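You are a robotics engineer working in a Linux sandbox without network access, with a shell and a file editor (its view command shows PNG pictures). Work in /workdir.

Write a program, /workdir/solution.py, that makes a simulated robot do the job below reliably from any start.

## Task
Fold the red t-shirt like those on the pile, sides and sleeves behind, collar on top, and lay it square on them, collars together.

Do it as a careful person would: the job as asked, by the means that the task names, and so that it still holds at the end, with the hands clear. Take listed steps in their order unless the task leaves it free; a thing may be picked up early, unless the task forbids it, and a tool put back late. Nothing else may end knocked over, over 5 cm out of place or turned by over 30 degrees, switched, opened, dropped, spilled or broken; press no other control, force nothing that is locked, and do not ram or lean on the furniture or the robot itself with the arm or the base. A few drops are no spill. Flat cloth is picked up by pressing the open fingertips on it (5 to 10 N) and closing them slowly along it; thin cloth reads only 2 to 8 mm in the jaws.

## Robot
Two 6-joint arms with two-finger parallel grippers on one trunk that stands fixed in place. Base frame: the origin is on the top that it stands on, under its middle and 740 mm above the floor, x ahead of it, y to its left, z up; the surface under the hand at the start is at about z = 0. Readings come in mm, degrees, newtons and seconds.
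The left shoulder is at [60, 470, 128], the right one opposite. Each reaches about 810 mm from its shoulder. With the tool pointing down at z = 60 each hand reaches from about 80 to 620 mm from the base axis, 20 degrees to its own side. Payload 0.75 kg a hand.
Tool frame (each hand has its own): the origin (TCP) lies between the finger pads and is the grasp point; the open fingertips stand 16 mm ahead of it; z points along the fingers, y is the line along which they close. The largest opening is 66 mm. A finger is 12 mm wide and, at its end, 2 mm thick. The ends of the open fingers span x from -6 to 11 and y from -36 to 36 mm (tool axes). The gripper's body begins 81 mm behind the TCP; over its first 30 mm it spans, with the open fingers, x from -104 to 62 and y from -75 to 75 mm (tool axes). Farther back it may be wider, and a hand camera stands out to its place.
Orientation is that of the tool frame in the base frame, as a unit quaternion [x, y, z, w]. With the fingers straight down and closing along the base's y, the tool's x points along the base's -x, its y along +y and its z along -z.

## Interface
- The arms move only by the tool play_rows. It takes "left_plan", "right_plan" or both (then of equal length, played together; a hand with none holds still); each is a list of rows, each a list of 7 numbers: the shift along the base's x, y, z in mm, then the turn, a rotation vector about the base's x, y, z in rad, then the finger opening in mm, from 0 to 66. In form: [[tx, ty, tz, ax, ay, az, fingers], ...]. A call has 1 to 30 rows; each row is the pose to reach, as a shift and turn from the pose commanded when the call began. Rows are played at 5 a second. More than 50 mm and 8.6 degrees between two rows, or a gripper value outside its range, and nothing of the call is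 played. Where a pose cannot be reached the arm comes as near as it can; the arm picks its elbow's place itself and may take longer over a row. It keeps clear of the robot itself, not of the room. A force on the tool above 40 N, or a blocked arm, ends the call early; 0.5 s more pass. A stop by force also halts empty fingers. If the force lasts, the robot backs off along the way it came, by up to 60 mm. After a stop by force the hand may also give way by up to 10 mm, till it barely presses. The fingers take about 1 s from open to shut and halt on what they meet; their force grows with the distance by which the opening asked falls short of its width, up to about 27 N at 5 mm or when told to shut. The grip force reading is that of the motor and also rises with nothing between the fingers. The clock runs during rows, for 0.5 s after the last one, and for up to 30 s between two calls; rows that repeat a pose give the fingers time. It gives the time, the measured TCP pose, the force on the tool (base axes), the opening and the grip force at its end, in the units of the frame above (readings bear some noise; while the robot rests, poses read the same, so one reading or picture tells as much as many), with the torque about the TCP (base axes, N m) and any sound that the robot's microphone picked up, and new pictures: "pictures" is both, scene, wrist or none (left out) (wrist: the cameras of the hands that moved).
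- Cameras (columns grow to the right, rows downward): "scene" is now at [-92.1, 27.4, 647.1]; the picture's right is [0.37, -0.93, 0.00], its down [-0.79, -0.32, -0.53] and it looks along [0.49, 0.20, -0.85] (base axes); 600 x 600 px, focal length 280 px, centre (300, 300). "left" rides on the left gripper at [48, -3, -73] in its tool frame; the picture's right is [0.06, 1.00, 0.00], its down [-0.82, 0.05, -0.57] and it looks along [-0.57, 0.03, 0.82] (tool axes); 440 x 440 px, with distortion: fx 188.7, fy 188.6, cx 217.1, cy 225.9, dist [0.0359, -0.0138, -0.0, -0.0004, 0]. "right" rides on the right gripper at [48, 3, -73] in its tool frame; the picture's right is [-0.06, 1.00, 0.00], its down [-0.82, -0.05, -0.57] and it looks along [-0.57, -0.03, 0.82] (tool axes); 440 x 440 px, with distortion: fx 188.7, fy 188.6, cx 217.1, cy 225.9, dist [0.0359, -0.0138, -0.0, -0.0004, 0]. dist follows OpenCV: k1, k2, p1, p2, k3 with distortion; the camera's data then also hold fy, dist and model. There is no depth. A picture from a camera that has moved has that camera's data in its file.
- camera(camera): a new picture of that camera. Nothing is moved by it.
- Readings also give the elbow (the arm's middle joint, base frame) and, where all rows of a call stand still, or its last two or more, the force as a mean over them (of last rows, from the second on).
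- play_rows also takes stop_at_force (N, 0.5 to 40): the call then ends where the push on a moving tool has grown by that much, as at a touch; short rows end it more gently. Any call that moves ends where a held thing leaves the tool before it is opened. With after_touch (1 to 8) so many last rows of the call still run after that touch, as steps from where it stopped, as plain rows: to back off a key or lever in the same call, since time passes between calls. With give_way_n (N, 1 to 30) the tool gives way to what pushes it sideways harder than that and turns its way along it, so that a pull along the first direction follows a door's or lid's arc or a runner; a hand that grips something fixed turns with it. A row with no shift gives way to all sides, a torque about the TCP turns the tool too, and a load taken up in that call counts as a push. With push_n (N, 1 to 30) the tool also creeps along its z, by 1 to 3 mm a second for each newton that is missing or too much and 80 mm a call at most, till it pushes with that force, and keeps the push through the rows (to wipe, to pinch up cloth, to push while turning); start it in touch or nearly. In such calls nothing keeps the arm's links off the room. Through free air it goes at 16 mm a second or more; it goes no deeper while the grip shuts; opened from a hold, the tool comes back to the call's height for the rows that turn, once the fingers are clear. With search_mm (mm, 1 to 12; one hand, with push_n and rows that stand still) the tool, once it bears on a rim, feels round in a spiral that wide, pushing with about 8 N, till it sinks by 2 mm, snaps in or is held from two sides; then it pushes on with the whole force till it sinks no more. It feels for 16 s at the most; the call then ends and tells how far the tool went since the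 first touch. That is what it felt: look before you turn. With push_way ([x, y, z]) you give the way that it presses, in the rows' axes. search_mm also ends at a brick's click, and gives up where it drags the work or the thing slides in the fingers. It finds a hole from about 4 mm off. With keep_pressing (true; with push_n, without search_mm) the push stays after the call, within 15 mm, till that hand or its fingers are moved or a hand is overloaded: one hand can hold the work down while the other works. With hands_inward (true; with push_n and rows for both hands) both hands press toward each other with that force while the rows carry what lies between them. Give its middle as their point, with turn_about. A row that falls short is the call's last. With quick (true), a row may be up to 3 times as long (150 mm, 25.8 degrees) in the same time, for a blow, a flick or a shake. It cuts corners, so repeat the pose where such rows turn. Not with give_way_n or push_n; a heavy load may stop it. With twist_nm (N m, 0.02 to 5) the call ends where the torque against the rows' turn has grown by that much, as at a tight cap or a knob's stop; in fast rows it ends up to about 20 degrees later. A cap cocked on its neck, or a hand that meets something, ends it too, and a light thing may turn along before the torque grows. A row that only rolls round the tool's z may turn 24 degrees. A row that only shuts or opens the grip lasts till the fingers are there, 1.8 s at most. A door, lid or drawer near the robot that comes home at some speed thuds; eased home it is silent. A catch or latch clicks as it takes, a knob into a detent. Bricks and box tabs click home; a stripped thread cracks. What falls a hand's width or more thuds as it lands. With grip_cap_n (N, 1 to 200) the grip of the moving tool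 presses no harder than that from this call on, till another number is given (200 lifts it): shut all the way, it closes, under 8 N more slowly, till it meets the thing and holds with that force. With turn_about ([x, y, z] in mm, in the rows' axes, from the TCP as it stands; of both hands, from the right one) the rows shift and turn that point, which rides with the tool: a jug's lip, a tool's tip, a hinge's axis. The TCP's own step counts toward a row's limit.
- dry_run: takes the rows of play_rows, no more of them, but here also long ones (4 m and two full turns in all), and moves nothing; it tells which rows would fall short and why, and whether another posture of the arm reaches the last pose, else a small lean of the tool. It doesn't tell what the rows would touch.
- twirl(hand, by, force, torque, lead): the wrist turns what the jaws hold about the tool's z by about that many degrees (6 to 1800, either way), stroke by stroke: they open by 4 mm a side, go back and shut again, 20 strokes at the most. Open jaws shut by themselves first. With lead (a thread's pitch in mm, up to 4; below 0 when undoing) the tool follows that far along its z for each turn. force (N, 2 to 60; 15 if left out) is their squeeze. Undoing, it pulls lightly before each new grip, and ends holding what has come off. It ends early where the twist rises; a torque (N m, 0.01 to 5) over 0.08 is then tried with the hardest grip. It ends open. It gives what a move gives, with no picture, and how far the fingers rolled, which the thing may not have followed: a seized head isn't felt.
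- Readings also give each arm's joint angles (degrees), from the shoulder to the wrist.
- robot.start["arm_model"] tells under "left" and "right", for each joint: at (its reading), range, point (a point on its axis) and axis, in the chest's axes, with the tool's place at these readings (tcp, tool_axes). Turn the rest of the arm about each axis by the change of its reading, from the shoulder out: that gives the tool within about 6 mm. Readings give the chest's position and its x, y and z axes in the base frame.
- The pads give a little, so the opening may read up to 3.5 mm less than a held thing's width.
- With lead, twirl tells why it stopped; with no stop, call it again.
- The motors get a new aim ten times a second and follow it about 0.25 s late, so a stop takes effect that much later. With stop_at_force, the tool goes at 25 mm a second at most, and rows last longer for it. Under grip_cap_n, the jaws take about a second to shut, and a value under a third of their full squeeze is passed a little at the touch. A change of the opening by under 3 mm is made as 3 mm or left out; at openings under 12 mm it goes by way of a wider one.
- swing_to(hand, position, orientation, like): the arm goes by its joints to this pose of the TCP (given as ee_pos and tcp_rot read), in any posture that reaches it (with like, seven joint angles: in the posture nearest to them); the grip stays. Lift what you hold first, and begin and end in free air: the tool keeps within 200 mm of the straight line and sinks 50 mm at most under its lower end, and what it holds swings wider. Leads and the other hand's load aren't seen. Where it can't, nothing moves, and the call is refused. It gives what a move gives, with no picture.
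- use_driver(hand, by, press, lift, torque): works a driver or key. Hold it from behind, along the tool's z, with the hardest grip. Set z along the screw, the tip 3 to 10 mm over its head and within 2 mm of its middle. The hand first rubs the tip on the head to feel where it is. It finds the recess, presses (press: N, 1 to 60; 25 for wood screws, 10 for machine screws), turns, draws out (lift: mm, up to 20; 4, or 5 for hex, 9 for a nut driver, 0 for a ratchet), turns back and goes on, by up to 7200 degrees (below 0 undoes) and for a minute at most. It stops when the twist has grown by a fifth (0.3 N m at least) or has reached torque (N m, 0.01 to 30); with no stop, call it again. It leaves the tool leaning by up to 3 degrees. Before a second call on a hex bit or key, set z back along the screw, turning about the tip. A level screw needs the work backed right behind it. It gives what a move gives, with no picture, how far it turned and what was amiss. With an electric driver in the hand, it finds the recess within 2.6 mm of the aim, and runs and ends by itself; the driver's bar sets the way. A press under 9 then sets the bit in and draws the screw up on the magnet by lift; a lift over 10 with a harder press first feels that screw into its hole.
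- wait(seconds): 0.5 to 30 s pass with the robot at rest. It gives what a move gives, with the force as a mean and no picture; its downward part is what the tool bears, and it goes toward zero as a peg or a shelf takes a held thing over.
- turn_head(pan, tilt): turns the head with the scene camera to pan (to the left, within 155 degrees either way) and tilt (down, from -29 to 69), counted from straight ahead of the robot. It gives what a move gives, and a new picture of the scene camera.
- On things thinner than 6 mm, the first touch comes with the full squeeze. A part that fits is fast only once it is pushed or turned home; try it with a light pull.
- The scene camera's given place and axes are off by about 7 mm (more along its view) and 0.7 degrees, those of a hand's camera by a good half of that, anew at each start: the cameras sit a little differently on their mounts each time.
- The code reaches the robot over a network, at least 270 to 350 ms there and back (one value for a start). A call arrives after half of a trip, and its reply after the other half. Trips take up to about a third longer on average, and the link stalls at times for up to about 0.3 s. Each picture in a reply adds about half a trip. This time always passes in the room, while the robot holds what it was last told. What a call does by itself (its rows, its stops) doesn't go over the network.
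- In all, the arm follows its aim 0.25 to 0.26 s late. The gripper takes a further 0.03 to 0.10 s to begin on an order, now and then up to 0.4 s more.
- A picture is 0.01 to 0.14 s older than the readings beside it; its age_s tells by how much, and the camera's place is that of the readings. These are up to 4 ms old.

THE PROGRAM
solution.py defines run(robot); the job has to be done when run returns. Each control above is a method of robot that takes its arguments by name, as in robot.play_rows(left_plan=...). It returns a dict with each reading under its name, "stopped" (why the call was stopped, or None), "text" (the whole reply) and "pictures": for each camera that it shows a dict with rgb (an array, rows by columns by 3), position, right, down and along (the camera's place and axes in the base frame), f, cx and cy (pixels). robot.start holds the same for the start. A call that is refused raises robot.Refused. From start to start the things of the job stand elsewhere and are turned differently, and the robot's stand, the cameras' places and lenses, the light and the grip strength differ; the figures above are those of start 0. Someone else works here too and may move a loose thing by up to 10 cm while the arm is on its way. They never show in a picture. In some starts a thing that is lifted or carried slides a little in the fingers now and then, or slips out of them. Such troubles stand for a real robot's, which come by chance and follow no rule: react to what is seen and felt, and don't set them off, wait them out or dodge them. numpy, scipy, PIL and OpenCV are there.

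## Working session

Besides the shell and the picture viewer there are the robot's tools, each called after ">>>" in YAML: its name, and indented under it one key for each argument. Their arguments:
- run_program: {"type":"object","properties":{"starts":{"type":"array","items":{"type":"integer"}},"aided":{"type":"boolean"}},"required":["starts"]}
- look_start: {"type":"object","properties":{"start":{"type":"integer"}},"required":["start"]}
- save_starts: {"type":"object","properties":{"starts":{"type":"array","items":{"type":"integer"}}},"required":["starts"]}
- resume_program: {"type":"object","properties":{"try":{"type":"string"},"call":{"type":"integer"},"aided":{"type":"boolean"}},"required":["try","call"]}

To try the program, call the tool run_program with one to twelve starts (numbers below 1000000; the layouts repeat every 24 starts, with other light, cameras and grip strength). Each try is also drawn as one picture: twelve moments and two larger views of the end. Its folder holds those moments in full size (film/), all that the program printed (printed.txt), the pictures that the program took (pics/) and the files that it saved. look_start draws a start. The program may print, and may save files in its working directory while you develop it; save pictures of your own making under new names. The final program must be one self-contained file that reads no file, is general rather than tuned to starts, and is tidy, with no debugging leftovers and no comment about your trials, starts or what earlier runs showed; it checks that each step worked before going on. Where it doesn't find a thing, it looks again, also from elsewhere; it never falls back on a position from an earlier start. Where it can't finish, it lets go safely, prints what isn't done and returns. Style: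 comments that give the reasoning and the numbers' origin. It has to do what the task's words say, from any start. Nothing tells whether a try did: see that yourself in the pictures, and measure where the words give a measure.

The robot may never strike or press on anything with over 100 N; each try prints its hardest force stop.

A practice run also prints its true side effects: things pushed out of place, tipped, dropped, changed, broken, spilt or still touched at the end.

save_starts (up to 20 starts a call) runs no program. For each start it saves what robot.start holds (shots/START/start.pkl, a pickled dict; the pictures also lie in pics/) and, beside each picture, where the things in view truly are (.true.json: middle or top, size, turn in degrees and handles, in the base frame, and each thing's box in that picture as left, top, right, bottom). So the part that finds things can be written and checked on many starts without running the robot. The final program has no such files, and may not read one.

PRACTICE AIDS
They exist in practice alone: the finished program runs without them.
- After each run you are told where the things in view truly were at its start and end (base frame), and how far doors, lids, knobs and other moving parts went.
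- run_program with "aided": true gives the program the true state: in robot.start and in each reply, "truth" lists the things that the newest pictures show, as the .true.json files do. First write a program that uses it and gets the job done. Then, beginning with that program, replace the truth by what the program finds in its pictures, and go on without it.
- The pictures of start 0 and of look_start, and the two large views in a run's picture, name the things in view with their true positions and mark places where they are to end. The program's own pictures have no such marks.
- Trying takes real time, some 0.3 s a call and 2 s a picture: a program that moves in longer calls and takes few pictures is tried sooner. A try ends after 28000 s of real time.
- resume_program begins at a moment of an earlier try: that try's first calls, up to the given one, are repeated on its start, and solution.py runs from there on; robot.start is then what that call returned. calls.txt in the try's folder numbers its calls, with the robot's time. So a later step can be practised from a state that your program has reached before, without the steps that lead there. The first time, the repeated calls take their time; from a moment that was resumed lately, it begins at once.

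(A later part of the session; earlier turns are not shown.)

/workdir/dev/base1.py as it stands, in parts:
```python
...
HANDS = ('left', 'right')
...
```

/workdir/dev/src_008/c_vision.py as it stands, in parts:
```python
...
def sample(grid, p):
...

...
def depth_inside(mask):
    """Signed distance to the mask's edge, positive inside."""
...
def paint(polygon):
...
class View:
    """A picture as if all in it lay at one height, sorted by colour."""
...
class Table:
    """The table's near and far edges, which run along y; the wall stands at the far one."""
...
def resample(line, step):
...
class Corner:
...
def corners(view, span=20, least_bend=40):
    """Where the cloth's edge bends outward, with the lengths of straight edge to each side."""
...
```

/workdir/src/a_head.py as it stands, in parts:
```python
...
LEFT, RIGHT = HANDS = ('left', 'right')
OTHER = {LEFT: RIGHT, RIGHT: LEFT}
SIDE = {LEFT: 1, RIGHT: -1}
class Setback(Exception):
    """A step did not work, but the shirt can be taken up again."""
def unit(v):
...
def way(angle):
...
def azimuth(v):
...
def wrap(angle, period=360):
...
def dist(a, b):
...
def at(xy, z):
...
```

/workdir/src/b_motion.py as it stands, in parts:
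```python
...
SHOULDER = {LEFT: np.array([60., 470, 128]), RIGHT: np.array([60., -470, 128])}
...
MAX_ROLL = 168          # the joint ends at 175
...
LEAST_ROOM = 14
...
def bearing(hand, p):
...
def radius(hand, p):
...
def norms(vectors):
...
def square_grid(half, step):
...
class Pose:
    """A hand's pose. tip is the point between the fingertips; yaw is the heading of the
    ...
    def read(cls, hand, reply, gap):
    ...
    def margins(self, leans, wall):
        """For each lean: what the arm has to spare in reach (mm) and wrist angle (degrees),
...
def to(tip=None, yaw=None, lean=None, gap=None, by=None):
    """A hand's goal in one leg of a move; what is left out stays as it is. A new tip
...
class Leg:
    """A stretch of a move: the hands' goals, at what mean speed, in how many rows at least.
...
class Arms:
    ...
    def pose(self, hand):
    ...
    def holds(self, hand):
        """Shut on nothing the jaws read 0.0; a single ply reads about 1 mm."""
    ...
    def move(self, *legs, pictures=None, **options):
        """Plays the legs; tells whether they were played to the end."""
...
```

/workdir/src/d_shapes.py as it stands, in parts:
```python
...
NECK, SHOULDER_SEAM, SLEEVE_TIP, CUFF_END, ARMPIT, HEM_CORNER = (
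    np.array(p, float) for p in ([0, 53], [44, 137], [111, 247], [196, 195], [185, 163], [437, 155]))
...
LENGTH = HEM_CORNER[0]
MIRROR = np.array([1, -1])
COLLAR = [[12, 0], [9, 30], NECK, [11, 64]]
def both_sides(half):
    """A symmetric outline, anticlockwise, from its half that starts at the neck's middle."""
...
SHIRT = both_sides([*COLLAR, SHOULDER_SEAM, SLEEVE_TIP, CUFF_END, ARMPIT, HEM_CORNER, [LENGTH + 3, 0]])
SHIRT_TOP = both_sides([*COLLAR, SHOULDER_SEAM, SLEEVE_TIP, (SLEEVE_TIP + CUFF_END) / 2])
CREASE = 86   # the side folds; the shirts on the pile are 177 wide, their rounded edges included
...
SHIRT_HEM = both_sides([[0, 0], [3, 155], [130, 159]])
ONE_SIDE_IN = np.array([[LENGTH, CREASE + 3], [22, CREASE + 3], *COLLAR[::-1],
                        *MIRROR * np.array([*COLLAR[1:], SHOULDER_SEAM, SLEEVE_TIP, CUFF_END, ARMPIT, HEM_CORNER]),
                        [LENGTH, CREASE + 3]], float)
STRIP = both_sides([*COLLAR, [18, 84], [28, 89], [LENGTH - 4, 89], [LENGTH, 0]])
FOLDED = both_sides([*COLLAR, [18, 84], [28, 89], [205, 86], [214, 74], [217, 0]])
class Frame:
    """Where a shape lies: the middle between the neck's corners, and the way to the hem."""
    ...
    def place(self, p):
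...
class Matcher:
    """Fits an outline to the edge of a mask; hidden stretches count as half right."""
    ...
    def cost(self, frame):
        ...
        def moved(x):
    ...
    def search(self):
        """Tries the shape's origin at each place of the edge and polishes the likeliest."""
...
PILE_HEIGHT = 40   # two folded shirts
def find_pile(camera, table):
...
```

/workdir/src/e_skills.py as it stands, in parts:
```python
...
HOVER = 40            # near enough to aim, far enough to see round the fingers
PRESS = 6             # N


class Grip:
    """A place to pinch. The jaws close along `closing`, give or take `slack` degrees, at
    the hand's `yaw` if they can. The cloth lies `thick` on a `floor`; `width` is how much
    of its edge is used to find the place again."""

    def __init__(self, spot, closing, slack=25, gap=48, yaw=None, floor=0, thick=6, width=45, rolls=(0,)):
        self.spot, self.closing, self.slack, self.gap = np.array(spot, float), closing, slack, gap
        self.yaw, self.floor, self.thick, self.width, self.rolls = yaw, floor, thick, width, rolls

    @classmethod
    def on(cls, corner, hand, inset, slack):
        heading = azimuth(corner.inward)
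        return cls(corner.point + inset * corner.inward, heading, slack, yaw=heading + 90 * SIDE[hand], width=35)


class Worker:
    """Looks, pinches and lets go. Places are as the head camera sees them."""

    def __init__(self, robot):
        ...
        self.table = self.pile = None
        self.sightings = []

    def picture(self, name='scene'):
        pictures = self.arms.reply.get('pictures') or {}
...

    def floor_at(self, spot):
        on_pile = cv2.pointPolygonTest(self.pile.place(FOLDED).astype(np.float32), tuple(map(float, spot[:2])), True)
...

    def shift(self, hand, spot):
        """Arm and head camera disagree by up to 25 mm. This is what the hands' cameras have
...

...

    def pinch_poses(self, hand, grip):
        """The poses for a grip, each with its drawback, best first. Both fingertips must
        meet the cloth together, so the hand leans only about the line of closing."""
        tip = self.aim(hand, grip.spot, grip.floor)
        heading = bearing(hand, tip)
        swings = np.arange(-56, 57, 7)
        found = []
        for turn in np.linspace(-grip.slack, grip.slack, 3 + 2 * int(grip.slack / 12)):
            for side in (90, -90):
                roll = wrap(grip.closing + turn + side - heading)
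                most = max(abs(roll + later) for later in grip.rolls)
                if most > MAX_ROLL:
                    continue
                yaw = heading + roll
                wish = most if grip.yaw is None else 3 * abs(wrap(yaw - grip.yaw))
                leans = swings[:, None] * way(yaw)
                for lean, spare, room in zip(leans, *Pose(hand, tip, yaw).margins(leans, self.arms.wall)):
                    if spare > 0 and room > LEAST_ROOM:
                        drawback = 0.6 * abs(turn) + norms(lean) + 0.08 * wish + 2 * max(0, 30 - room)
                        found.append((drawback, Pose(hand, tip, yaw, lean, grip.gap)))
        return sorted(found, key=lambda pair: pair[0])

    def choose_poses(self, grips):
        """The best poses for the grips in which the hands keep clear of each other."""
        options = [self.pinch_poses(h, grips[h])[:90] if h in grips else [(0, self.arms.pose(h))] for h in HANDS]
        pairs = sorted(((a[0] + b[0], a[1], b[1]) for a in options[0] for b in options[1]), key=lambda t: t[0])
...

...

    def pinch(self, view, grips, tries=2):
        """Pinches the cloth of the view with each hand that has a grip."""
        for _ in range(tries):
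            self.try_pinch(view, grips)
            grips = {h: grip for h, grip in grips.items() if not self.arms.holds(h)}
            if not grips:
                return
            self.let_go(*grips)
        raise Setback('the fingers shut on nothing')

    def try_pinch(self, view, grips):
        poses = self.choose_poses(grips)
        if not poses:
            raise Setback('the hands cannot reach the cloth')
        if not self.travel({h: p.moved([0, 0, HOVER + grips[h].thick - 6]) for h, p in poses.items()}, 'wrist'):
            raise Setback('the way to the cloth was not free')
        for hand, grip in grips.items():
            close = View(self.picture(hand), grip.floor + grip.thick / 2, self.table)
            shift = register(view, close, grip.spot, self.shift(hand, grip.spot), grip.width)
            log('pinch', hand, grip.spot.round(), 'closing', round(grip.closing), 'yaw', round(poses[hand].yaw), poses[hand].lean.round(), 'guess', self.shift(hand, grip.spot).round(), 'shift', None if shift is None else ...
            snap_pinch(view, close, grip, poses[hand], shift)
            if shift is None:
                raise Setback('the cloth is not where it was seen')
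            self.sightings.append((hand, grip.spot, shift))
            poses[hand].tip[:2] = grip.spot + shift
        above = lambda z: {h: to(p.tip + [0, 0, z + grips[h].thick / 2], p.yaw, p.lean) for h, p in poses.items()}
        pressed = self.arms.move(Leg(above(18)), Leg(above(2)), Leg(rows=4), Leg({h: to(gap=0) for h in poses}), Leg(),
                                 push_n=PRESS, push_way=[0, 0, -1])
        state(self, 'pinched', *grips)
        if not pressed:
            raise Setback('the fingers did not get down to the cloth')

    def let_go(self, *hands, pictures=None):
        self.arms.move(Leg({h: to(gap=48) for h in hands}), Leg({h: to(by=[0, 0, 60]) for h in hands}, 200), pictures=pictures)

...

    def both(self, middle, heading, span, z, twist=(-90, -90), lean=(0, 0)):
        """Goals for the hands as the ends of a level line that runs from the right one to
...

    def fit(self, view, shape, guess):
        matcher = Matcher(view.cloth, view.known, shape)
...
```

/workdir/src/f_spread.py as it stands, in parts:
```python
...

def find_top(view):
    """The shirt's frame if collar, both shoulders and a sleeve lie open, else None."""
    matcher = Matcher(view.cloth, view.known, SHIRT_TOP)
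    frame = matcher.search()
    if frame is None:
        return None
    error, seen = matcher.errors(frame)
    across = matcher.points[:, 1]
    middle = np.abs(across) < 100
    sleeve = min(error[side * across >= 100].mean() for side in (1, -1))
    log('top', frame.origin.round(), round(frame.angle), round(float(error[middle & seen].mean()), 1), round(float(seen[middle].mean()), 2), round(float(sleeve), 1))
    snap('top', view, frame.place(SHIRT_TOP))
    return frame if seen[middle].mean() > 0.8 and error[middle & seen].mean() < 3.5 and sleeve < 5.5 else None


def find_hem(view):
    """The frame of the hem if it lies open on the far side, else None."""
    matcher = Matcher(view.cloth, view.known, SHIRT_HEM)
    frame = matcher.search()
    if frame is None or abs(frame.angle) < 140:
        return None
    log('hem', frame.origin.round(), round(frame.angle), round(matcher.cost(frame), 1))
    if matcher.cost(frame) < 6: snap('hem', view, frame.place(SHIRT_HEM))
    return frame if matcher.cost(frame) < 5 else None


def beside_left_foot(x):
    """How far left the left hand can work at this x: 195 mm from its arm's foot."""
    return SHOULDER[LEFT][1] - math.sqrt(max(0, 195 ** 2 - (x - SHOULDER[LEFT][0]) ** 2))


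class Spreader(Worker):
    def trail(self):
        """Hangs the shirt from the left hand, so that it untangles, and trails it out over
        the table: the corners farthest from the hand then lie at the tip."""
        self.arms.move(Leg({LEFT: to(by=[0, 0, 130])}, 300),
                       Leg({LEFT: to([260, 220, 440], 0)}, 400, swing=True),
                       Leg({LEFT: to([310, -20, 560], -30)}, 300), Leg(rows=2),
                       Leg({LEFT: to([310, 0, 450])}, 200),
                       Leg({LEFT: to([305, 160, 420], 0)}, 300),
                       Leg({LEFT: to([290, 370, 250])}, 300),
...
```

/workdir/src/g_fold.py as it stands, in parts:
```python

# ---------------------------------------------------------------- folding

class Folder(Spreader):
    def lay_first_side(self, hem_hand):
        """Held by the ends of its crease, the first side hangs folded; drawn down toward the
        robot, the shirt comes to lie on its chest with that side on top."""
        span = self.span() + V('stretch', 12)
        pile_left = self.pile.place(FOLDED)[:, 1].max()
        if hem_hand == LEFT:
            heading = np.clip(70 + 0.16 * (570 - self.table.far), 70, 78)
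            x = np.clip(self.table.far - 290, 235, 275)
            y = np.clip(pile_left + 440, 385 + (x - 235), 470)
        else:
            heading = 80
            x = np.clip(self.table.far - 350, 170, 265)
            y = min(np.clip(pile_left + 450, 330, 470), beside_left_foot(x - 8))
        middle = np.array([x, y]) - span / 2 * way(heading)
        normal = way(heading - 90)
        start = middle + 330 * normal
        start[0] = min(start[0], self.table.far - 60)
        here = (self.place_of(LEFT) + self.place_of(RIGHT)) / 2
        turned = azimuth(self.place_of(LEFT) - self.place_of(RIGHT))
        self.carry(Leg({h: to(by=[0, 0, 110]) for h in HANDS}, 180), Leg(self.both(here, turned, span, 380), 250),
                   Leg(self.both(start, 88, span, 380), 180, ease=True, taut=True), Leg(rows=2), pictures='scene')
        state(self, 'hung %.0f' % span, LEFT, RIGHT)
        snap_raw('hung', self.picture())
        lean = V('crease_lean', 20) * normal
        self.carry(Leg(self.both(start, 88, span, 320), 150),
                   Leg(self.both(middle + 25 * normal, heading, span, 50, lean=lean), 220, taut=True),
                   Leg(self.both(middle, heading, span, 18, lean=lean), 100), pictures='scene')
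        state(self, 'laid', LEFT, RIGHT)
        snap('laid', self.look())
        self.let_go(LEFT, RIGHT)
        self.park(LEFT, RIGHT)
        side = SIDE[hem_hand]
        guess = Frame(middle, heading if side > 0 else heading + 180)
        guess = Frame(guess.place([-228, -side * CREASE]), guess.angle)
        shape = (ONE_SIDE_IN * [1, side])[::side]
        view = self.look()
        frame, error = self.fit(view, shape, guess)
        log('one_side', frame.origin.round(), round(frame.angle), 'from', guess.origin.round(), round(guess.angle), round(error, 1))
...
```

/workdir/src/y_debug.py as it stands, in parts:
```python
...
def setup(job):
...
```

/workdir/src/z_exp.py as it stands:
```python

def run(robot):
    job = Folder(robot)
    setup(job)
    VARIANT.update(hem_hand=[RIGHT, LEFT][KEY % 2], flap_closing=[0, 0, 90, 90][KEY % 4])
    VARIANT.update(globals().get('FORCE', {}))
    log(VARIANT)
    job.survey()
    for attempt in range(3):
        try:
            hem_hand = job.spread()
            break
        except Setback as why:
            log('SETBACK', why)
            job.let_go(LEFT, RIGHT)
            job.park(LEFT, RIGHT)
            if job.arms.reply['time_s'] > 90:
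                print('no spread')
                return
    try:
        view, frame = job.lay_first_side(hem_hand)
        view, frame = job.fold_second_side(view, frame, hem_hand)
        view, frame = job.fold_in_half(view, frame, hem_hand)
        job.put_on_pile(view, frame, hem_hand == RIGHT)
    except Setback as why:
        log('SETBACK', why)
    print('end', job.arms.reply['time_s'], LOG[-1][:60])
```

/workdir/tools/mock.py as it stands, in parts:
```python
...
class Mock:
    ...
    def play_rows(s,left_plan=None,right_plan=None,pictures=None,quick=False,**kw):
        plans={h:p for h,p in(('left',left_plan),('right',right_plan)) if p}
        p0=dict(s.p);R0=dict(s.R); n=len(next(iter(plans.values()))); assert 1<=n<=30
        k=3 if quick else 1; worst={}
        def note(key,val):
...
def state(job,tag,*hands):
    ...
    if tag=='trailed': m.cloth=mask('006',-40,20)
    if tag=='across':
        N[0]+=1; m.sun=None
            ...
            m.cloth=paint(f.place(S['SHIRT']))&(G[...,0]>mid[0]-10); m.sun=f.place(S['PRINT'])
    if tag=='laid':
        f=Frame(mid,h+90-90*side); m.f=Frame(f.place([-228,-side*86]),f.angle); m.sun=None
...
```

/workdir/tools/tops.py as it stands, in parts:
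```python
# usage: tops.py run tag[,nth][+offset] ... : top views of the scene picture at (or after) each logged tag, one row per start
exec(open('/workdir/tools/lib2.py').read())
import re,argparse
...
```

```bash
cd /workdir; cp -r src dev/src_010; python3 - <<'E'
import re
p='src/e_skills.py'; s=open(p).read()
a=s.index('class Grip:'); b=s.index('class Worker:')
s=s[:a]+'''class Grip:
    """A place to pinch. The jaws close along `closing`, give or take `slack` degrees.
    `line` is the way in the cloth that will run from the right hand to the left. The cloth
    lies `thick` on a `floor`; `width` is how much of its edge is used to find the place again."""

    def __init__(self, spot, closing, line, slack=25, gap=48, floor=0, thick=6, width=45, heading=90):
        self.spot, self.closing, self.line, self.slack, self.gap = np.array(spot, float), closing, line, slack, gap
        self.floor, self.thick, self.width = floor, thick, width
        self.turn = 0 if heading is None else wrap(heading - line)   # till the line has that heading

    @classmethod
    def on(cls, corner, hand, inset=18):
        inward = azimuth(corner.inward)
        return cls(corner.point + inset * corner.inward, inward, inward + 90 + 90 * SIDE[hand], 48, width=35)


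'''+s[b:]
s=s.replace("        self.sightings = []\n","        self.sightings = []\n        self.twist = {}   # each hand's yaw less the heading of the line between the holds\n")
a=s.index('    def floor_at('); b=s.index('    def shift(')
s=s[:a]+'''    def from_pile(self, spot):
        return -cv2.pointPolygonTest(self.pile.place(FOLDED).astype(np.float32), tuple(map(float, spot[:2])), True)

'''+s[b:]
a=s.index('    def pinch_poses('); b=s.index('    def choose_poses(')
s=s[:a]+'''    def pinch_poses(self, hand, grip):
        """The poses for a grip, each with its drawback, best first. Both fingertips must
        meet the cloth together, so the hand leans about the line of closing and barely along it."""
        if grip.floor == 0 and self.from_pile(grip.spot) < 35:
            return []
        tip = self.aim(hand, grip.spot, grip.floor)
        heading = bearing(hand, tip)
        swings = np.array([[about, along] for about in range(-56, 57, 7) for along in (-6, 0, 6)])
        found = []
        for turn in np.linspace(-grip.slack, grip.slack, 3 + 2 * int(grip.slack / 12)):
            for side in (90, -90):
                yaw = heading + wrap(grip.closing + turn + side - heading)
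                rolls = abs(yaw - heading), abs(yaw + grip.turn - USUAL_BEARING[hand])
                if max(rolls) > MAX_ROLL:
                    continue
                leans = swings @ [way(yaw), way(yaw + 90)]
                spares, rooms = Pose(hand, tip, yaw).margins(leans, self.arms.wall)
                for (about, along), lean, spare, room in zip(swings, leans, spares, rooms):
                    if spare > 0 and room > LEAST_ROOM:
                        drawback = (0.6 * abs(turn) + abs(about) + 5 * abs(along) + 2 * max(0, 30 - room)
                                    + 0.05 * rolls[0] + 0.15 * rolls[1] + 0.5 * max(0, rolls[1] - 115))
                        found.append((drawback, Pose(hand, tip, yaw, lean, grip.gap)))
        return sorted(found, key=lambda pair: pair[0])

'''+s[b:]
s=s.replace("[:90] if h in grips","[:150] if h in grips")
s=s.replace("PRESS = 6             # N\n","PRESS = 6             # N\nUSUAL_BEARING = {LEFT: -45, RIGHT: 65}   # from the arms' feet to the middle of the table\n")
a=s.index('    def pinch(self'); b=s.index('    def let_go(')
s=s[:a]+'''    def pinch(self, view, grips, tries=2):
        """Pinches the cloth of the view with each hand that has a grip, one after the other."""
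        poses = self.choose_poses(grips)
        if not poses:
            raise Setback('the hands cannot reach the cloth')
        hover = {h: p.moved([0, 0, HOVER + grips[h].thick - 6]) for h, p in poses.items()}
        if not self.travel(hover, 'wrist'):
            raise Setback('the way to the cloth was not free')
        for hand, grip in grips.items():
            for _ in range(tries):
                if self.press_and_shut(view, grip, poses[hand]):
                    break
                self.let_go(hand)
            else:
                raise Setback('the fingers shut on nothing')
            self.twist[hand] = poses[hand].yaw - (90 - grip.turn if grip.turn else grip.line)

    def press_and_shut(self, view, grip, pose):
        hand = pose.hand
        close = View(self.picture(hand), grip.floor + grip.thick / 2, self.table)
        shift = register(view, close, grip.spot, self.shift(hand, grip.spot), grip.width)
        log('pinch', hand, grip.spot.round(), 'closing', round(grip.closing), 'yaw', round(pose.yaw), pose.lean.round(), 'guess', self.shift(hand, grip.spot).round(), 'shift', None if shift is None else shift.round())
        snap_pinch(view, close, grip, pose, shift)
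        if shift is None:
            raise Setback('the cloth is not where it was seen')
        self.sightings.append((hand, grip.spot, shift))
        above = lambda z: Leg({hand: to(at(grip.spot + shift, grip.floor + grip.thick / 2 + z), pose.yaw, pose.lean, grip.gap)})
        # The last millimetres are left to the creep of push_n, so that the tips land softly.
        pressed = self.arms.move(above(26), above(17), above(11), Leg(rows=6), Leg({hand: to(gap=0)}), Leg(),
                                 push_n=PRESS, push_way=[0, 0, -1])
        state(self, 'pinched', hand)
        return pressed and self.arms.holds(hand)

'''+s[b:]
a=s.index('    def both('); b=s.index('    def fit(')
s=s[:a]+'''    def both(self, middle, heading, span, z, tilt=0, splay=0):
        """Goals for the hands as the ends of a line that runs from the right one to the left.
        The fingers tilt toward the line's right (ahead, if it runs along y); the wrists splay apart."""
        goals = {}
        for hand, height in zip(HANDS, np.broadcast_to(z, 2)):
            outward = SIDE[hand] * way(heading)
            goals[hand] = to(self.aim(hand, np.asarray(middle)[:2] + span / 2 * outward, height),
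                             heading + self.twist[hand], tilt * way(heading - 90) - splay * outward)
        return goals

    def line(self):
        """The middle and the heading of the line between the hands."""
        left, right = (self.place_of(h)[:2] for h in HANDS)
        return (left + right) / 2, 90 + wrap(azimuth(left - right) - 90)

'''+s[b:]
s=s.replace("poses[hand].yaw - (90 - grip.turn if grip.turn else grip.line)","poses[hand].yaw - grip.line")
s=s.replace("        self.spot, self.closing, self.line, self.slack, self.gap = np.array(spot, float), closing, line, slack, gap\n        self.floor, self.thick, self.width = floor, thick, width\n        self.turn = 0 if heading is None else wrap(heading - line)   # till the line has that heading\n",
"        self.spot, self.closing, self.slack, self.gap = np.array(spot, float), closing, slack, gap\n        self.floor, self.thick, self.width = floor, thick, width\n        self.turn = wrap(heading - line)   # by which the hand turns till the line has that heading\n        self.line = heading - self.turn\n")
open(p,'w').write(s)

p='src/f_spread.py'; s=open(p).read()
a=s.index('def find_top(')
s=s[:a]+'''def find_top(view):
    """The shirt's frame if the collar and a shoulder with its sleeve lie open, else None."""
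    fits = []
    for side in (1, -1):
        matcher = Matcher(view.cloth, view.known, (SHIRT_TOP * [1, side])[::side])
        frame = matcher.search()
        if frame:
            fits.append((matcher.cost(frame), side, frame))
    error, side, frame = min(fits, key=lambda fit: fit[0], default=(Matcher.FAR, 0, None))
    if frame: log('top', frame.origin.round(), round(frame.angle), side, round(error, 1)); snap('top', view, frame.place(SHIRT_TOP * [1, side]))
    return (frame, side) if error < 4.5 else (None, 0)


def find_hem(view):
    """The frame of the hem if it lies open on the near side, else None."""
    matcher = Matcher(view.cloth, view.known, SHIRT_HEM)
    frame = matcher.search()
    if frame: log('hem', frame.origin.round(), round(frame.angle), round(matcher.cost(frame), 1)); snap('hem', view, frame.place(SHIRT_HEM))
    return frame if frame and abs(frame.angle) < 40 and matcher.cost(frame) < 5 else None


def beside_left_foot(x):
    """How far left the left hand can work at this x: 195 mm from its arm's foot."""
    return SHOULDER[LEFT][1] - math.sqrt(max(0, 195 ** 2 - (x - SHOULDER[LEFT][0]) ** 2))


class Spreader(Worker):
    def trail(self):
        """Hangs the shirt from the left hand, so that it untangles, and trails it out over
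        the table: the corners farthest from the hand then lie at the tip."""
        y = max(-20, self.pile.place(FOLDED)[:, 1].max() + 30)
        x = max(310, min(self.table.far - 200, self.pile.place(FOLDED)[:, 0].max() + 60))
        self.arms.move(Leg({LEFT: to(by=[0, 0, 130])}, 300),
                       Leg({LEFT: to([260, 220, 440], 0)}, 400, swing=True),
                       Leg({LEFT: to([x, y, 560], -30)}, 300), Leg(rows=2),
                       Leg({LEFT: to([x, y + 20, 450])}, 200),
                       Leg({LEFT: to([(2 * x + 275) / 3, y + 170, 420], 0)}, 300),
                       Leg({LEFT: to([(x + 550) / 3, 380, 250])}, 300),
                       Leg({LEFT: to([275, 480, 130])}, 250), pictures='scene')
        state(self, 'trailed', LEFT)
        self.check_hold(LEFT)

    def take_first(self, view, hand, found, tries=2):
        """Pinches the first of these corners that the hand can reach."""
        grip = next((g for g in (Grip.on(c, hand) for c in found) if self.choose_poses({hand: g})), None)
        if grip is None:
            raise Setback('no corner of the shirt is within reach')
        self.pinch(view, {hand: grip}, tries)

    def take_up(self):
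        """Gets a corner into the left hand, and one far from it into the right."""
        view = self.look()
        self.take_first(view, LEFT, best_corners(view), 1)
        self.trail()
        view, held = self.look(), self.place_of(LEFT)
        snap('trail', view)
        self.twist[LEFT] = -90
        # The other sleeve tends to fall on the far side of the tip.
        tips = sorted(corners(view), key=lambda c: -dist(c.point, held) - 0.5 * c.point[0])
        self.take_first(view, RIGHT, [c for c in tips if dist(c.point, held) > 280])

    def hang(self, middle, span):
        """Lifts the line between the hands and brings it there, running along y."""
        here, heading = self.line()
        slack = min(span, self.span()) - 15
        lift = Leg(self.both(here, heading, slack, [max(self.place_of(h)[2] + 40, 150) for h in HANDS]), 200)
        self.carry(lift, Leg(self.both((2 * here + middle) / 3, (2 * heading + 90) / 3, slack, 330), 280, taut=True),
                   Leg(self.both(middle, 90, span, 400), 220, taut=True), Leg(rows=2), pictures='scene')

    def stretch(self):
        """Draws the right hand out till the cloth is taut; gives the span."""
        self.arms.move(Leg({RIGHT: to(by=[0, -12, 0])}, 60))
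        state(self, 'slack %.0f' % self.span(), LEFT, RIGHT)
        self.arms.move(Leg({RIGHT: to(by=[0, self.span() - 465, 0])}, 50), stop_at_force=V('taut', 6))
        state(self, 'taut %.0f' % self.span(), LEFT, RIGHT)
        self.check_hold(LEFT, RIGHT)
        return self.span()

    def lay_away(self, span, known):
        """Lays the hanging shirt down away from the robot, so that its lowest part lies near."""
        y = np.clip(self.pile.place(FOLDED)[:, 1].max() + 190, 130, 190)
        near = 190 + max(0, y - 160)
        far = min(near + 275, self.table.far - 65)
        self.hang(np.array([near, y]), span if known else min(span, 420) - 25)
        if not known:
            span = np.clip(self.stretch() - 10, span - 20, 425)
        self.carry(Leg(self.both([near, y], 90, span, 345), 150), Leg(self.both([far - 25, y], 90, span, 120), 250),
                   Leg(self.both([far, y], 90, span, 80), 150), pictures='scene')
        state(self, 'away %.0f' % span, LEFT, RIGHT)

    def lay_toward(self, span):
        """Lays it down toward the robot. The right hand stays well above the pile."""
        far = min(self.table.far - 60, 530)
        near = np.clip(self.table.far - 390, 130, 210)
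        y = beside_left_foot(near) - span / 2
        self.hang(np.array([far - 30, y]), span)
        snap_raw('diagonal', self.picture())
        self.carry(Leg(self.both([far, y], 90, span, 350), 150), Leg(self.both([near + 30, y], 90, span, [90, 130]), 250),
                   Leg(self.both([near, y], 90, span, [50, 100]), 150), pictures='scene')
        state(self, 'toward %.0f' % span, LEFT, RIGHT)

    def take_crease(self, view, hand, spot, axis):
        """Moves the hand's hold to an end of the crease; axis runs from there into the shirt."""
        self.let_go(hand)
        for closing in (V('crease_closing', 0), 0):
            grip = Grip(spot, axis + closing, axis + 90 + 90 * SIDE[hand], 20, gap=40, width=65)
            if self.choose_poses({hand: grip}):
                break
        self.pinch(view, {hand: grip})

    def spread(self):
        """From any heap to a hold by both ends of one side's crease."""
        self.take_up()
        span, known = self.span(), False
        hem_hand = V('hem_hand', LEFT)
        for _ in range(3):
            self.lay_away(span, known)
            view = self.look()
            hem = find_hem(view)
            if hem:
                break
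            top, side = find_top(view)
            places = {h: self.place_of(h) for h in HANDS}
            if top:
                tip = top.place(SLEEVE_TIP * [1, side])
                found = [Corner(tip, unit(top.place(SLEEVE_TIP * [1, side] + [0, -side]) - tip), 90, None)]
            else:
                found = [c for c in best_corners(view) if c.point[0] < places[LEFT][0] - 130]
            if not found:
                raise Setback('the shirt did not open')
            hand = min(HANDS, key=lambda h: dist(places[h], found[0].point))
            self.let_go(hand)
            self.take_first(view, hand, found)
            span, known = (420, True) if top else (self.span(), False)
        else:
            raise Setback('the shirt did not open')
        self.take_crease(view, hem_hand, hem.place([16, SIDE[hem_hand] * CREASE]), hem.angle)
        self.lay_toward(V('diagonal', 405))
        view = self.look()
        top, side = find_top(view)
        if top is None:
            raise Setback('the collar did not come to lie open')
        if (view.yellow & paint(top.place([[60, 50], [170, 50], [170, -50], [60, -50]]))).sum() < 40:
            raise Setback('the shirt lies the wrong way up')
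        self.take_crease(view, OTHER[hem_hand], top.place([36, side * CREASE]), top.angle)
        return hem_hand
'''
open(p,'w').write(s)
p='src/d_shapes.py'; s=open(p).read()
s=s.replace("SHIRT_TOP = both_sides([*COLLAR, SHOULDER_SEAM, SLEEVE_TIP, (SLEEVE_TIP + CUFF_END) / 2])",
"SHIRT_TOP = np.array([(SLEEVE_TIP + 2 * CUFF_END) / 3, SLEEVE_TIP, SHOULDER_SEAM, *COLLAR[::-1], *MIRROR * np.array(COLLAR[1:])])")
open(p,'w').write(s)
E
python3 - <<'E'
exec(open('/workdir/tools/lib2.py').read())
# check the one-sided top fit on the diagonal lays of run 010
import re
for s in (0,1,6,7,8,16,17,3,4,10,9,13):
    d=f'/workdir/runs/010_start{s}'
    fs=sorted(glob.glob(d+'/pics/*scene.png')); tab=Table(View(load(fs[1])))
    out=[]
    for f in fs[2:]:
        v=View(load(f),3,tab); fits=[]
        for side in (1,-1):
            m=Matcher(v.cloth,v.known,(SHIRT_TOP*[1,side])[::side]); fr=m.search()
            if fr: fits.append((round(m.cost(fr),1),side))
        if fits: out.append(f'{os.path.basename(f)[:3]}:{min(fits)}'.replace(' ',''))
    print(s,' '.join(out))
E
```

```text
0 002:(7.6,-1) 006:(4.9,-1) 010:(4.4,1) 012:(3.4,-1) 018:(4.4,1) 022:(3.5,-1) 024:(3.9,-1) 030:(3.8,-1) 034:(1.5,1) 036:(1.2,1)
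1 002:(7.0,1) 006:(4.2,-1) 010:(4.6,-1) 015:(4.2,-1) 017:(4.4,1) 021:(4.3,-1) 025:(4.6,1) 027:(1.5,-1) 033:(3.2,1) 041:(4.3,-1) 046:(3.0,-1) 048:(2.9,-1)
6 002:(5.5,1) 006:(4.1,-1) 010:(1.7,1) 012:(1.5,-1) 018:(4.6,-1) 022:(1.6,1) 024:(1.5,1) 030:(3.2,-1) 034:(1.6,1) 040:(1.4,1)
7 002:(6.8,1) 006:(3.6,-1) 010:(4.7,-1) 015:(4.9,-1) 017:(5.2,-1) 021:(3.9,1) 025:(4.7,1) 027:(6.2,1)
8 002:(6.5,1) 006:(2.5,-1) 010:(1.6,1) 012:(1.6,1) 018:(4.6,-1) 022:(1.6,1) 024:(1.4,1) 030:(4.1,-1) 034:(4.7,1) 036:(4.1,-1)
16 002:(6.1,1) 008:(4.3,1) 012:(1.8,1) 014:(1.8,1) 018:(3.7,-1) 022:(4.5,1) 027:(1.6,1) 032:(8.0,1) 033:(4.6,1) 035:(4.4,1)
17 002:(7.1,1) 006:(3.6,1) 008:(4.5,-1) 014:(4.1,-1) 018:(1.4,1) 023:(4.7,-1) 028:(4.4,1) 030:(2.6,-1)
3 002:(6.5,1) 006:(3.8,-1) 010:(2.5,1) 015:(4.7,1) 020:(1.4,1) 025:(6.4,-1) 026:(4.7,1) 028:(4.6,1)
4 002:(5.7,1) 006:(4.2,-1) 010:(4.6,1) 015:(1.9,-1) 017:(1.8,-1) 021:(4.2,-1) 025:(4.8,1) 030:(2.4,-1) 035:(8.4,-1) 036:(4.6,1) 038:(3.2,-1)
10 002:(7.5,-1) 006:(4.6,-1) 010:(5.5,1) 012:(5.5,-1) 016:(4.7,1) 020:(1.8,-1) 025:(4.6,1) 030:(2.9,1) 035:(7.5,-1) 036:(4.9,1) 038:(4.4,1)
9 002:(5.8,1) 006:(3.0,-1) 010:(2.7,1) 015:(4.5,1) 020:(4.4,1) 022:(1.9,-1) 026:(3.7,-1) 030:(4.5,-1) 035:(4.7,1) 037:(3.7,1)
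13 002:(6.0,1) 006:(4.3,-1) 010:(4.6,-1) 015:(3.8,-1) 017:(4.6,-1) 021:(3.7,-1) 025:(4.4,-1) 030:(1.7,-1) 032:(1.2,-1) 036:(3.8,-1) 040:(4.6,1) 045:(4.5,-1) 047:(5.6,-1)
```

```bash
cd /workdir; python3 - <<'E'
p='src/f_spread.py'; s=open(p).read()
s=s.replace('''def find_top(view):
    """The shirt's frame if the collar and a shoulder with its sleeve lie open, else None."""
    fits = []
    for side in (1, -1):''','''def find_top(view, sides=(1, -1)):
    """The shirt's frame if the collar and a shoulder with its sleeve lie open, and which one."""
    fits = []
    for side in sides:''')
s=s.replace("return (frame, side) if error < 4.5 else (None, 0)","return (frame, side) if error < 3.4 - 0.5 * len(sides) else (None, 0)")
s=s.replace("unit(top.place(SLEEVE_TIP * [1, side] + [0, -side]) - tip)","np.array([0.23, -0.97 * side]) @ top.axes")
s=s.replace("        top, side = find_top(view)\n        if top is None:","        top, side = find_top(view, [-SIDE[hem_hand]])\n        if top is None:")
open(p,'w').write(s)
open('src/g_fold.py','w').write('''

# ---------------------------------------------------------------- folding

HOLD_DOWN = 36, LENGTH - 16   # the holds at the ends of the first crease


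class Folder(Spreader):
    def place_to_fold(self, side):
        """The frame in which the shirt keeps clear of pile, pole, wall and the left arm's
        foot, as near to the right arm as may be."""
        from_pile = -depth_inside(paint(self.pile.place(FOLDED)))
        shape = resample(ONE_SIDE_IN * [1, side], 30)
        left_hold = np.array([HOLD_DOWN[side > 0], side * CREASE])
        lefts = square_grid(120, 8) + [240, 360]
        best = []
        for heading in range(60, 101, 4):
            turned = Frame([0, 0], heading + 90 - 90 * side)
            points = lefts[:, None] + turned.place(shape - left_hold)
            short = lambda need, have: np.maximum(0, need - have.reshape(len(lefts), -1).min(1))
            cost = (4 * short(40, sample(from_pile, points)) + 2 * short(80, norms(points))
                    + 2 * short(130, norms(points - SHOULDER[LEFT][:2])) + 4 * short(200, norms(lefts - SHOULDER[LEFT][:2]))
                    + 2 * short(55, self.table.far - points[..., 0]) + 0.15 * short(110, self.table.far - points[..., 0])
                    + 0.2 * norms(lefts - SHOULDER[RIGHT][:2]) + 0.3 * abs(heading - 78))
            best.append((cost.min(), Frame(lefts[np.argmin(cost)] - turned.place(left_hold), turned.angle)))
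        return min(best, key=lambda pair: pair[0])[1]

    def lay_first_side(self, hem_hand):
        """Held by the ends of its crease, the first side hangs folded; drawn down toward the
        robot, the shirt comes to lie on its chest with that side on top."""
        side = SIDE[hem_hand]
        span = V('crease_span', 372) - sum(12 * abs(way(self.twist[h])[1]) for h in HANDS)
        frame = self.place_to_fold(side)
        middle, heading = frame.place([np.mean(HOLD_DOWN), side * CREASE]), wrap(frame.angle + 90 * side - 90)
        normal = way(heading - 90)
        depth = CREASE + SLEEVE_TIP[1] - 12
        # The sleeve lands 30 mm too far and is drawn flat. At a near wall the line starts turned.
        sleeve = frame.place([SLEEVE_TIP[0], side * CREASE]) + (depth + 30) * normal
        sleeve[0] = min(sleeve[0], self.table.far - 52)
        for first in range(round(heading), 91, 2) or [heading]:
            start = sleeve + side * (np.mean(HOLD_DOWN) - SLEEVE_TIP[0]) * way(first)
            if start[0] + span / 2 * abs(way(first)[0]) < self.table.far - 50:
                break
        self.hang(start - [40, 0], span - 20)
        span = np.clip(self.stretch() - 8, span - 15, span + 25)
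        snap_raw('hung', self.picture())
        tilt = V('crease_lean', 25)
        self.carry(Leg(self.both(start, first, span, depth + 50), 100, taut=True), Leg(self.both(start - 15 * normal, first, span, depth + 5), 120),
                   Leg(self.both(middle + 30 * normal, heading, span, 58, tilt), 220, taut=True),
                   Leg(self.both(middle, heading, span, 18, tilt), 100), pictures='scene')
        state(self, 'laid %.0f' % span, LEFT, RIGHT)
        self.let_go(LEFT, RIGHT)
        self.park(LEFT, RIGHT)
        shape = (ONE_SIDE_IN * [1, side])[::side]
        view = self.look()
        found, error = self.fit(view, shape, frame)
        log('one_side', found.origin.round(), round(found.angle), 'from', frame.origin.round(), round(frame.angle), round(error, 1))
        snap('one_side', view, found.place(shape))
        if error > 7:
            raise Setback('the first side did not fold')
        return view, found

    def fold_second_side(self, view, frame, hem_hand):
        side = -SIDE[hem_hand]
        holds = {hem_hand: [421, side * 139], OTHER[hem_hand]: [118, side * 226]}
        across = frame.angle + 90
        self.pinch(view, {h: Grip(frame.place(p), across + V('flap_closing', 0), 90, 84, gap=40) for h, p in holds.items()})
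        outward = side * frame.axes[1]
        legs = []
        for part in (0.15, 0.35, 0.5, 0.65, 0.85, 1):
            goals = {}
            for hand, (down, out) in holds.items():
                gathered = 6 + 14 * abs(way(self.arms.pose(hand).yaw + 90) @ outward)
                arm = abs(out) - CREASE - gathered
                turn = math.pi * part
                reach = CREASE + arm * math.cos(turn) + gathered * (1 - part) ** 2 + 8 * part
                z = 0.8 * arm * math.sin(turn) + (22 if hand == hem_hand else 32) * min(1, 2 * part)
                goals[hand] = to(self.aim(hand, frame.place([down, side * reach]), z),
                                 lean=(1 - part) * self.arms.pose(hand).lean + part * V('flap_lean', 30) * outward)
            legs.append(Leg(goals, 160))
        self.carry(*legs)
        state(self, 'flap', LEFT, RIGHT)
        self.let_go(LEFT, RIGHT)
        self.park(LEFT, RIGHT)
        view = self.look(10)
        frame, error = self.fit(view, STRIP, frame)
        log('strip', frame.origin.round(), round(frame.angle), round(error, 1))
        snap('strip', view, frame.place(STRIP))
        if error > 8:
            raise Setback('the second side did not fold')
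        return view, frame

    def pinch_end(self, view, middle, line, half, closing, thick, heading):
        """Pinches two places across an end of the folded shirt."""
        self.pinch(view, {h: Grip(middle + SIDE[h] * half * way(line), line + 90 + closing, line, 12, gap=40, thick=thick,
                                  width=60, heading=heading) for h in HANDS})
        return self.span()

    def fold_in_half(self, view, frame, hem_hand):
        """Takes the strip's right end, draws the strip within the right arm's reach and lays
        that end on the other."""
        hem_right = hem_hand == RIGHT
        heading = wrap(frame.angle + 180 * hem_right)   # from the right end to the left
        along, normal = way(heading), way(heading - 90)
        inset, half = (16, 62) if hem_right else (30, 64)
        held = frame.place([LENGTH - inset if hem_right else inset, 0])
        span = self.pinch_end(view, held, heading - 90, half, V('half_closing', 0), 20, heading - 90) + 4
        goal = frame.place([inset + 22 if hem_right else LENGTH - inset + 4, 0])
        drag = next(d for d in range(0, 400, 10) if radius(RIGHT, goal - d * along + (-half if hem_right else half) * normal) < 715)

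        def both(middle, z):
            goals = self.both(middle, heading - 90, span, z, 0, 6)
            for hand in HANDS:
                goals[hand]['lean'] = goals[hand]['lean'] - SIDE[hand] * 20 * along
            return goals
        # Raised by 110 mm, the strip is drawn along without touching the pile.
        high = 110
        far = held - drag * along + 22 * along
        self.carry(Leg(both(held + 8 * along, 60), 100), Leg(both(far, high), 180, ease=True), pictures='scene')
        state(self, 'dragged %d' % drag, LEFT, RIGHT)
        snap('dragged', self.look(10), Frame(frame.origin - drag * along, frame.angle).place(STRIP))
        goal = goal - drag * along
        top = V('half_apex', 165)
        self.carry(*(Leg(both(far + part * (goal - far), z), 180) for part, z in
                     ((0.15, high + 0.6 * (top - high)), (0.42, top), (0.7, top - 25), (0.9, 85), (1, 42))))
        state(self, 'halved', LEFT, RIGHT)
        self.let_go(LEFT, RIGHT)
        self.park(LEFT, RIGHT)
        view = self.look(15)
        guess = Frame(frame.place([0 if hem_right else LENGTH, 0]) - drag * along, heading + 180)
        frame, error = self.fit(view, FOLDED, guess)
        log('package', frame.origin.round(), round(frame.angle), 'from', guess.origin.round(), round(error, 1))
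        snap('package', view, frame.place(FOLDED))
        state(self, 'package')
        return view, frame

    def put_on_pile(self, view, frame, mode):
        pile, error = find_pile(self.picture(), self.table)
        if pile and error < 3:
            self.pile = pile
        down, hang = (201, 201) if mode == 'fold' else (30, 187)
        line = frame.angle + (-90 if mode == 'collar' else 90)
        final = wrap(self.pile.angle + 180) + 90
        line = final - wrap(final - line)
        here = frame.place([down, 0])
        span = self.pinch_end(view, here, line, 62, V('carry_closing', 0), 40, final) + 4
        ahead, back = (self.pile.axes[0], -frame.axes[0]) if mode == 'fold' else (-self.pile.axes[0], frame.axes[0])
        end = self.pile.place([down, 0])
        first = end - (hang + 5) * ahead
        both = lambda middle, heading, z, tilt: self.both(middle, heading, span, z, tilt, 24)
        high = PILE_HEIGHT + hang + 45
        self.carry(Leg(both(here + 25 * back, line, 90, 0), 130), Leg(both(here + 100 * back, line, high, 0), 160),
                   Leg(both([max(end[0], first[0], 200), end[1] / 2], final, high, 0), 160, taut=True, ease=True), pictures='scene')
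        state(self, 'lifted', LEFT, RIGHT)
        snap_raw('lifted', self.picture())
        self.carry(Leg(both(first + 30 * ahead, final, high, 0), 160, ease=True), Leg(both(first, final, high - 20, 0), 90, ease=True), Leg(rows=2), pictures='scene')
        state(self, 'over', LEFT, RIGHT)
        snap_raw('over', self.picture())
        last = dict(fold=25, flip=-30, collar=0)[mode]
        lay = lambda part, z: Leg(both(first + part * (end - first), final, PILE_HEIGHT + z, part * last), 130)
        self.carry(lay(0.08, hang), lay(0.4, 0.75 * hang), lay(0.75, 0.45 * hang), lay(0.95, 48), lay(1, 25))
        state(self, 'placed', LEFT, RIGHT)
        self.let_go(LEFT, RIGHT)
        self.park(LEFT, RIGHT)
        snap('final', self.look(PILE_HEIGHT + 20), self.pile.place(FOLDED), box=(450, -160, 150, -400))
        snap_raw('final', self.picture())
        state(self, 'end')
''')
open('src/z_exp.py','w').write('''

def run(robot):
    job = Folder(robot)
    setup(job)
    hand = [RIGHT, LEFT][KEY % 2]
    VARIANT.update(hem_hand=hand, crease_closing=[90, 90, 0, 0][KEY % 4], flap_closing=[0, 90][KEY // 6],
                   mode='collar' if hand == LEFT else ['fold', 'fold', 'flip'][KEY % 3], half_closing=[0, 0, 90][KEY // 2 % 3])
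    VARIANT.update(globals().get('FORCE', {}))
    log(VARIANT)
    job.survey()
    for attempt in range(3):
        try:
            hem_hand = job.spread()
            view, frame = job.lay_first_side(hem_hand)
            break
        except Setback as why:
            log('SETBACK', why)
            if attempt or job.arms.reply['time_s'] > 70:
                print('no spread', why)
                return
            job.let_go(LEFT, RIGHT)
            job.park(LEFT, RIGHT)
    try:
        view, frame = job.fold_second_side(view, frame, hem_hand)
        view, frame = job.fold_in_half(view, frame, hem_hand)
        job.put_on_pile(view, frame, V('mode', 0))
    except Setback as why:
        log('SETBACK', why)
    print('end', job.arms.reply['time_s'], LOG[-1][:60])
''')
p='tools/mock.py'; s=open(p).read()
a=s.index("    if tag=='across':"); b=s.index("    if tag=='laid':")
s=s[:a]+'''    if tag=='away':
        m.sun=None; m.cloth=paint(Frame(mid+[170,0],180).place(S['SHIRT']))&(G[...,0]<mid[0]-10)
    if tag=='toward':
        f=Frame([0,0],136*side); hold=f.place([423,86*-side]); f=Frame((L if side>0 else R)-hold-[40,0],f.angle)
        m.cloth=paint(f.place(S['SHIRT']))&(G[...,0]>mid[0]-10); m.sun=f.place(S['PRINT'])
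'''+s[b:]
s=s.replace("        plans={h:p for h,p in(('left',left_plan),('right',right_plan)) if p}\n","        plans={h:p for h,p in(('left',left_plan),('right',right_plan)) if p}\n        if 'stop_at_force' in kw: plans={h:p[:2] for h,p in plans.items()}\n")
open(p,'w').write(s)
E
tools/build.sh; FORCE="dict(hem_hand='right',mode='fold',crease_closing=90)" python3 tools/mock.py 620 239 -75 -24 2>&1 | cut -c1-190
```

```text
built
end 105.0 105.0 #41 SETBACK the hands cannot reach the cloth
  0.0 #0 {'hem_hand': 'right', 'crease_closing': 90, 'flap_closing': 0, 'mode': 'fold', 'half_closing': 0}
  3.2 #2 table -132.0 620.0 pile [ 338. -118.] 156 0.6
  5.7 #3 pinch left [ 32. 303.] closing -129 yaw -58 [-7. 12.] guess [0. 0.] shift [0. 0.]
  8.8 #4 pinched real 1 l [ 32. 303.  14.] F[0 0 0] w2.0/0
  8.8 #4    .. rows 29
 15.5 #5 trailed real 1 l [275. 480. 130.] F[0 0 0] w2.0/0
 18.2 #6 pinch right [469. 109.] closing 162 yaw 72 [13. 40.] guess [0. 0.] shift [0. 0.]
 21.3 #7 pinched real 1 r [469. 109.  14.] F[0 0 0] w2.0/0
 26.3 #9 slack 407 real 1 l [220. 387. 400.] F[0 0 0] w2.0/0 r [220. -20. 400.] F[0 0 0] w2.0/0
 27.6 #10 taut 426 real 1 l [220. 387. 400.] F[0 0 0] w2.0/0 r [220. -39. 400.] F[0 0 0] w2.0/0
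 30.7 #11 away 416 real 1 l [495. 398.  80.] F[0 0 0] w2.0/0 r [495. -18.  80.] F[0 0 0] w2.0/0
 30.7 #11 hem [223. 189.] 0 0.8
 34.3 #13 pinch right [239. 103.] closing 90 yaw 10 [14.  2.] guess [0. 0.] shift [0. 0.]
 37.4 #14 pinched real 1 r [239. 103.  14.] F[0 0 0] w2.0/0
 44.6 #16 toward 405 real 1 l [210. 345.  50.] F[0 0 0] w2.0/0 r [210. -60. 100.] F[0 0 0] w2.0/0
 44.6 #16 top [415. 296.] -136 1 0.5
 49.0 #18 pinch left [449. 209.] closing -46 yaw -136 [0. 0.] guess [0. 0.] shift [0. 0.]
 52.1 #19 pinched real 2 l [449. 209.  14.] F[0 0 0] w2.0/0
 57.3 #21 slack 362 real 2 l [528. 380. 400.] F[0 0 0] w2.0/0 r [528.  18. 400.] F[0 0 0] w2.0/0
 58.6 #22 taut 381 real 2 l [528. 380. 400.] F[0 0 0] w2.0/0 r [528.  -1. 400.] F[0 0 0] w2.0/0
 63.3 #24 laid 373 real 2 l [263. 474.  18.] F[0 0 0] w2.0/0 r [172. 112.  18.] F[0 0 0] w2.0/0
 67.5 #26 one_side [355. 494.] -104 from [356. 494.] -104 0.8
 70.8 #27 pinch right [389.  52.] closing -14 yaw 76 [ 3. 14.] guess [0. 0.] shift [0. 0.]
 73.9 #28 pinched real 2 r [389.  52.  14.] F[0 0 0] w2.0/0
 73.9 #29 pinch left [546. 325.] closing -14 yaw -146 [17. 12.] guess [0. 0.] shift [0. 0.]
 77.0 #30 pinched real 2 l [546. 325.  14.] F[0 0 0] w2.0/0
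 80.7 #31 flap real 2 l [298. 386.  32.] F[0 0 0] w2.0/0 r [313.  70.  22.] F[0 0 0] w2.0/0
 85.3 #33 strip [352. 491.] -104 0.9
 88.2 #34 pinch left [310.  68.] closing 76 yaw -14 [-7.  2.] guess [0. 0.] shift [2. 2.]
 91.3 #35 pinched real 3 l [311.  68.  21.] F[0 0 0] w2.0/0
 91.3 #36 pinch right [190.  98.] closing 76 yaw 172 [14. -2.] guess [0. 0.] shift [4. 0.]
 94.4 #37 pinched real 3 r [192.  98.  21.] F[0 0 0] w2.0/0
 97.1 #38 dragged 260 real 3 l [ 254. -164.  110.] F[0 0 0] w2.0/0 r [ 131. -133.  110.] F[0 0 0] w2.0/0
100.6 #39 halved real 3 l [341. 187.  42.] F[0 0 0] w2.0/0 r [218. 217.  42.] F[0 0 0] w2.0/0
105.0 #41 package [279. 224.] -104 from [289. 239.] 2.4
105.0 #41 package real 3
105.0 #41 SETBACK the hands cannot reach the cloth

cpu 2.8540992736816406
```

```bash
cd /workdir; for a in "dict(hem_hand='left',mode='collar',crease_closing=90);620 26 -241 3" "dict(hem_hand='right',mode='fold',crease_closing=90);520 61 -192 -19" "dict(hem_hand='left',mode='collar',half_closing=90);520 61 -192 -19" "dict(hem_hand='right',mode='flip',flap_closing=90,half_closing=90);670 182 -163 -2" "dict(hem_hand='left',mode='collar',flap_closing=90);570 107 -203 -28"; do echo "== $a"; FORCE="${a%;*}" python3 tools/mock.py ${a#*;} 2>&1 | grep -E '!!|SETBACK|Error|laid|halved|placed|^end|dragged' | cut -c1-170; done
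```

```text
== dict(hem_hand='left',mode='collar',crease_closing=90);620 26 -241 3
end 84.30000000000003  84.3 #33 SETBACK the hands cannot reach the cloth
 63.1 #24 laid 363 real 2 l [230. 229.  18.] F[0 0 0] w2.0/0 r [ 167. -128.   18.] F[0 0 0] w2.0/0
 84.3 #33 SETBACK the hands cannot reach the cloth
== dict(hem_hand='right',mode='fold',crease_closing=90);520 61 -192 -19
end 127.80000000000001 127.8 #50 end real 4
 63.7 #24 laid 374 real 2 l [137. 275.  18.] F[0 0 0] w2.0/0 r [202. -94.  18.] F[0 0 0] w2.0/0
 87.2 #34    !! hands (13, 2, {'left': [341.0, -76.0, 36.0]})
 95.1 #38 dragged 50 real 3 l [ 352. -102.  110.] F[0 0 0] w2.0/0 r [ 226. -125.  110.] F[0 0 0] w2.0/0
 98.6 #39 halved real 3 l [289. 253.  42.] F[0 0 0] w2.0/0 r [163. 231.  42.] F[0 0 0] w2.0/0
123.0 #48 placed real 4 l [  -6. -100.   65.] F[0 0 0] w2.0/0 r [ -48. -223.   65.] F[0 0 0] w2.0/0
== dict(hem_hand='left',mode='collar',half_closing=90);520 61 -192 -19
end 104.39999999999998 104.4 #41 SETBACK the hands cannot reach the cloth
 63.5 #24 laid 374 real 2 l [215. 323.  18.] F[0 0 0] w2.0/0 r [124. -40.  18.] F[0 0 0] w2.0/0
 96.7 #38 dragged 100 real 3 l [ 246. -165.  110.] F[0 0 0] w2.0/0 r [ 118. -133.  110.] F[0 0 0] w2.0/0
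100.2 #39 halved real 3 l [333. 183.  42.] F[0 0 0] w2.0/0 r [205. 215.  42.] F[0 0 0] w2.0/0
104.4 #41 SETBACK the hands cannot reach the cloth
== dict(hem_hand='right',mode='flip',flap_closing=90,half_closing=90);670 182 -163 -2
end 103.39999999999999 103.4 #41 SETBACK the hands cannot reach the cloth
 64.1 #24 laid 374 real 2 l [273. 243.  18.] F[0 0 0] w2.0/0 r [ 338. -126.   18.] F[0 0 0] w2.0/0
 95.7 #38 dragged 50 real 3 l [ 486. -134.  110.] F[0 0 0] w2.0/0 r [ 361. -156.  110.] F[0 0 0] w2.0/0
 99.2 #39 halved real 3 l [423. 222.  42.] F[0 0 0] w2.0/0 r [298. 199.  42.] F[0 0 0] w2.0/0
103.4 #41 SETBACK the hands cannot reach the cloth
== dict(hem_hand='left',mode='collar',flap_closing=90);570 107 -203 -28
end 84.90000000000002  84.9 #33 SETBACK the hands cannot reach the cloth
 63.3 #24 laid 371 real 2 l [214. 329.  18.] F[0 0 0] w2.0/0 r [125. -31.  18.] F[0 0 0] w2.0/0
 84.9 #33 SETBACK the hands cannot reach the cloth
```

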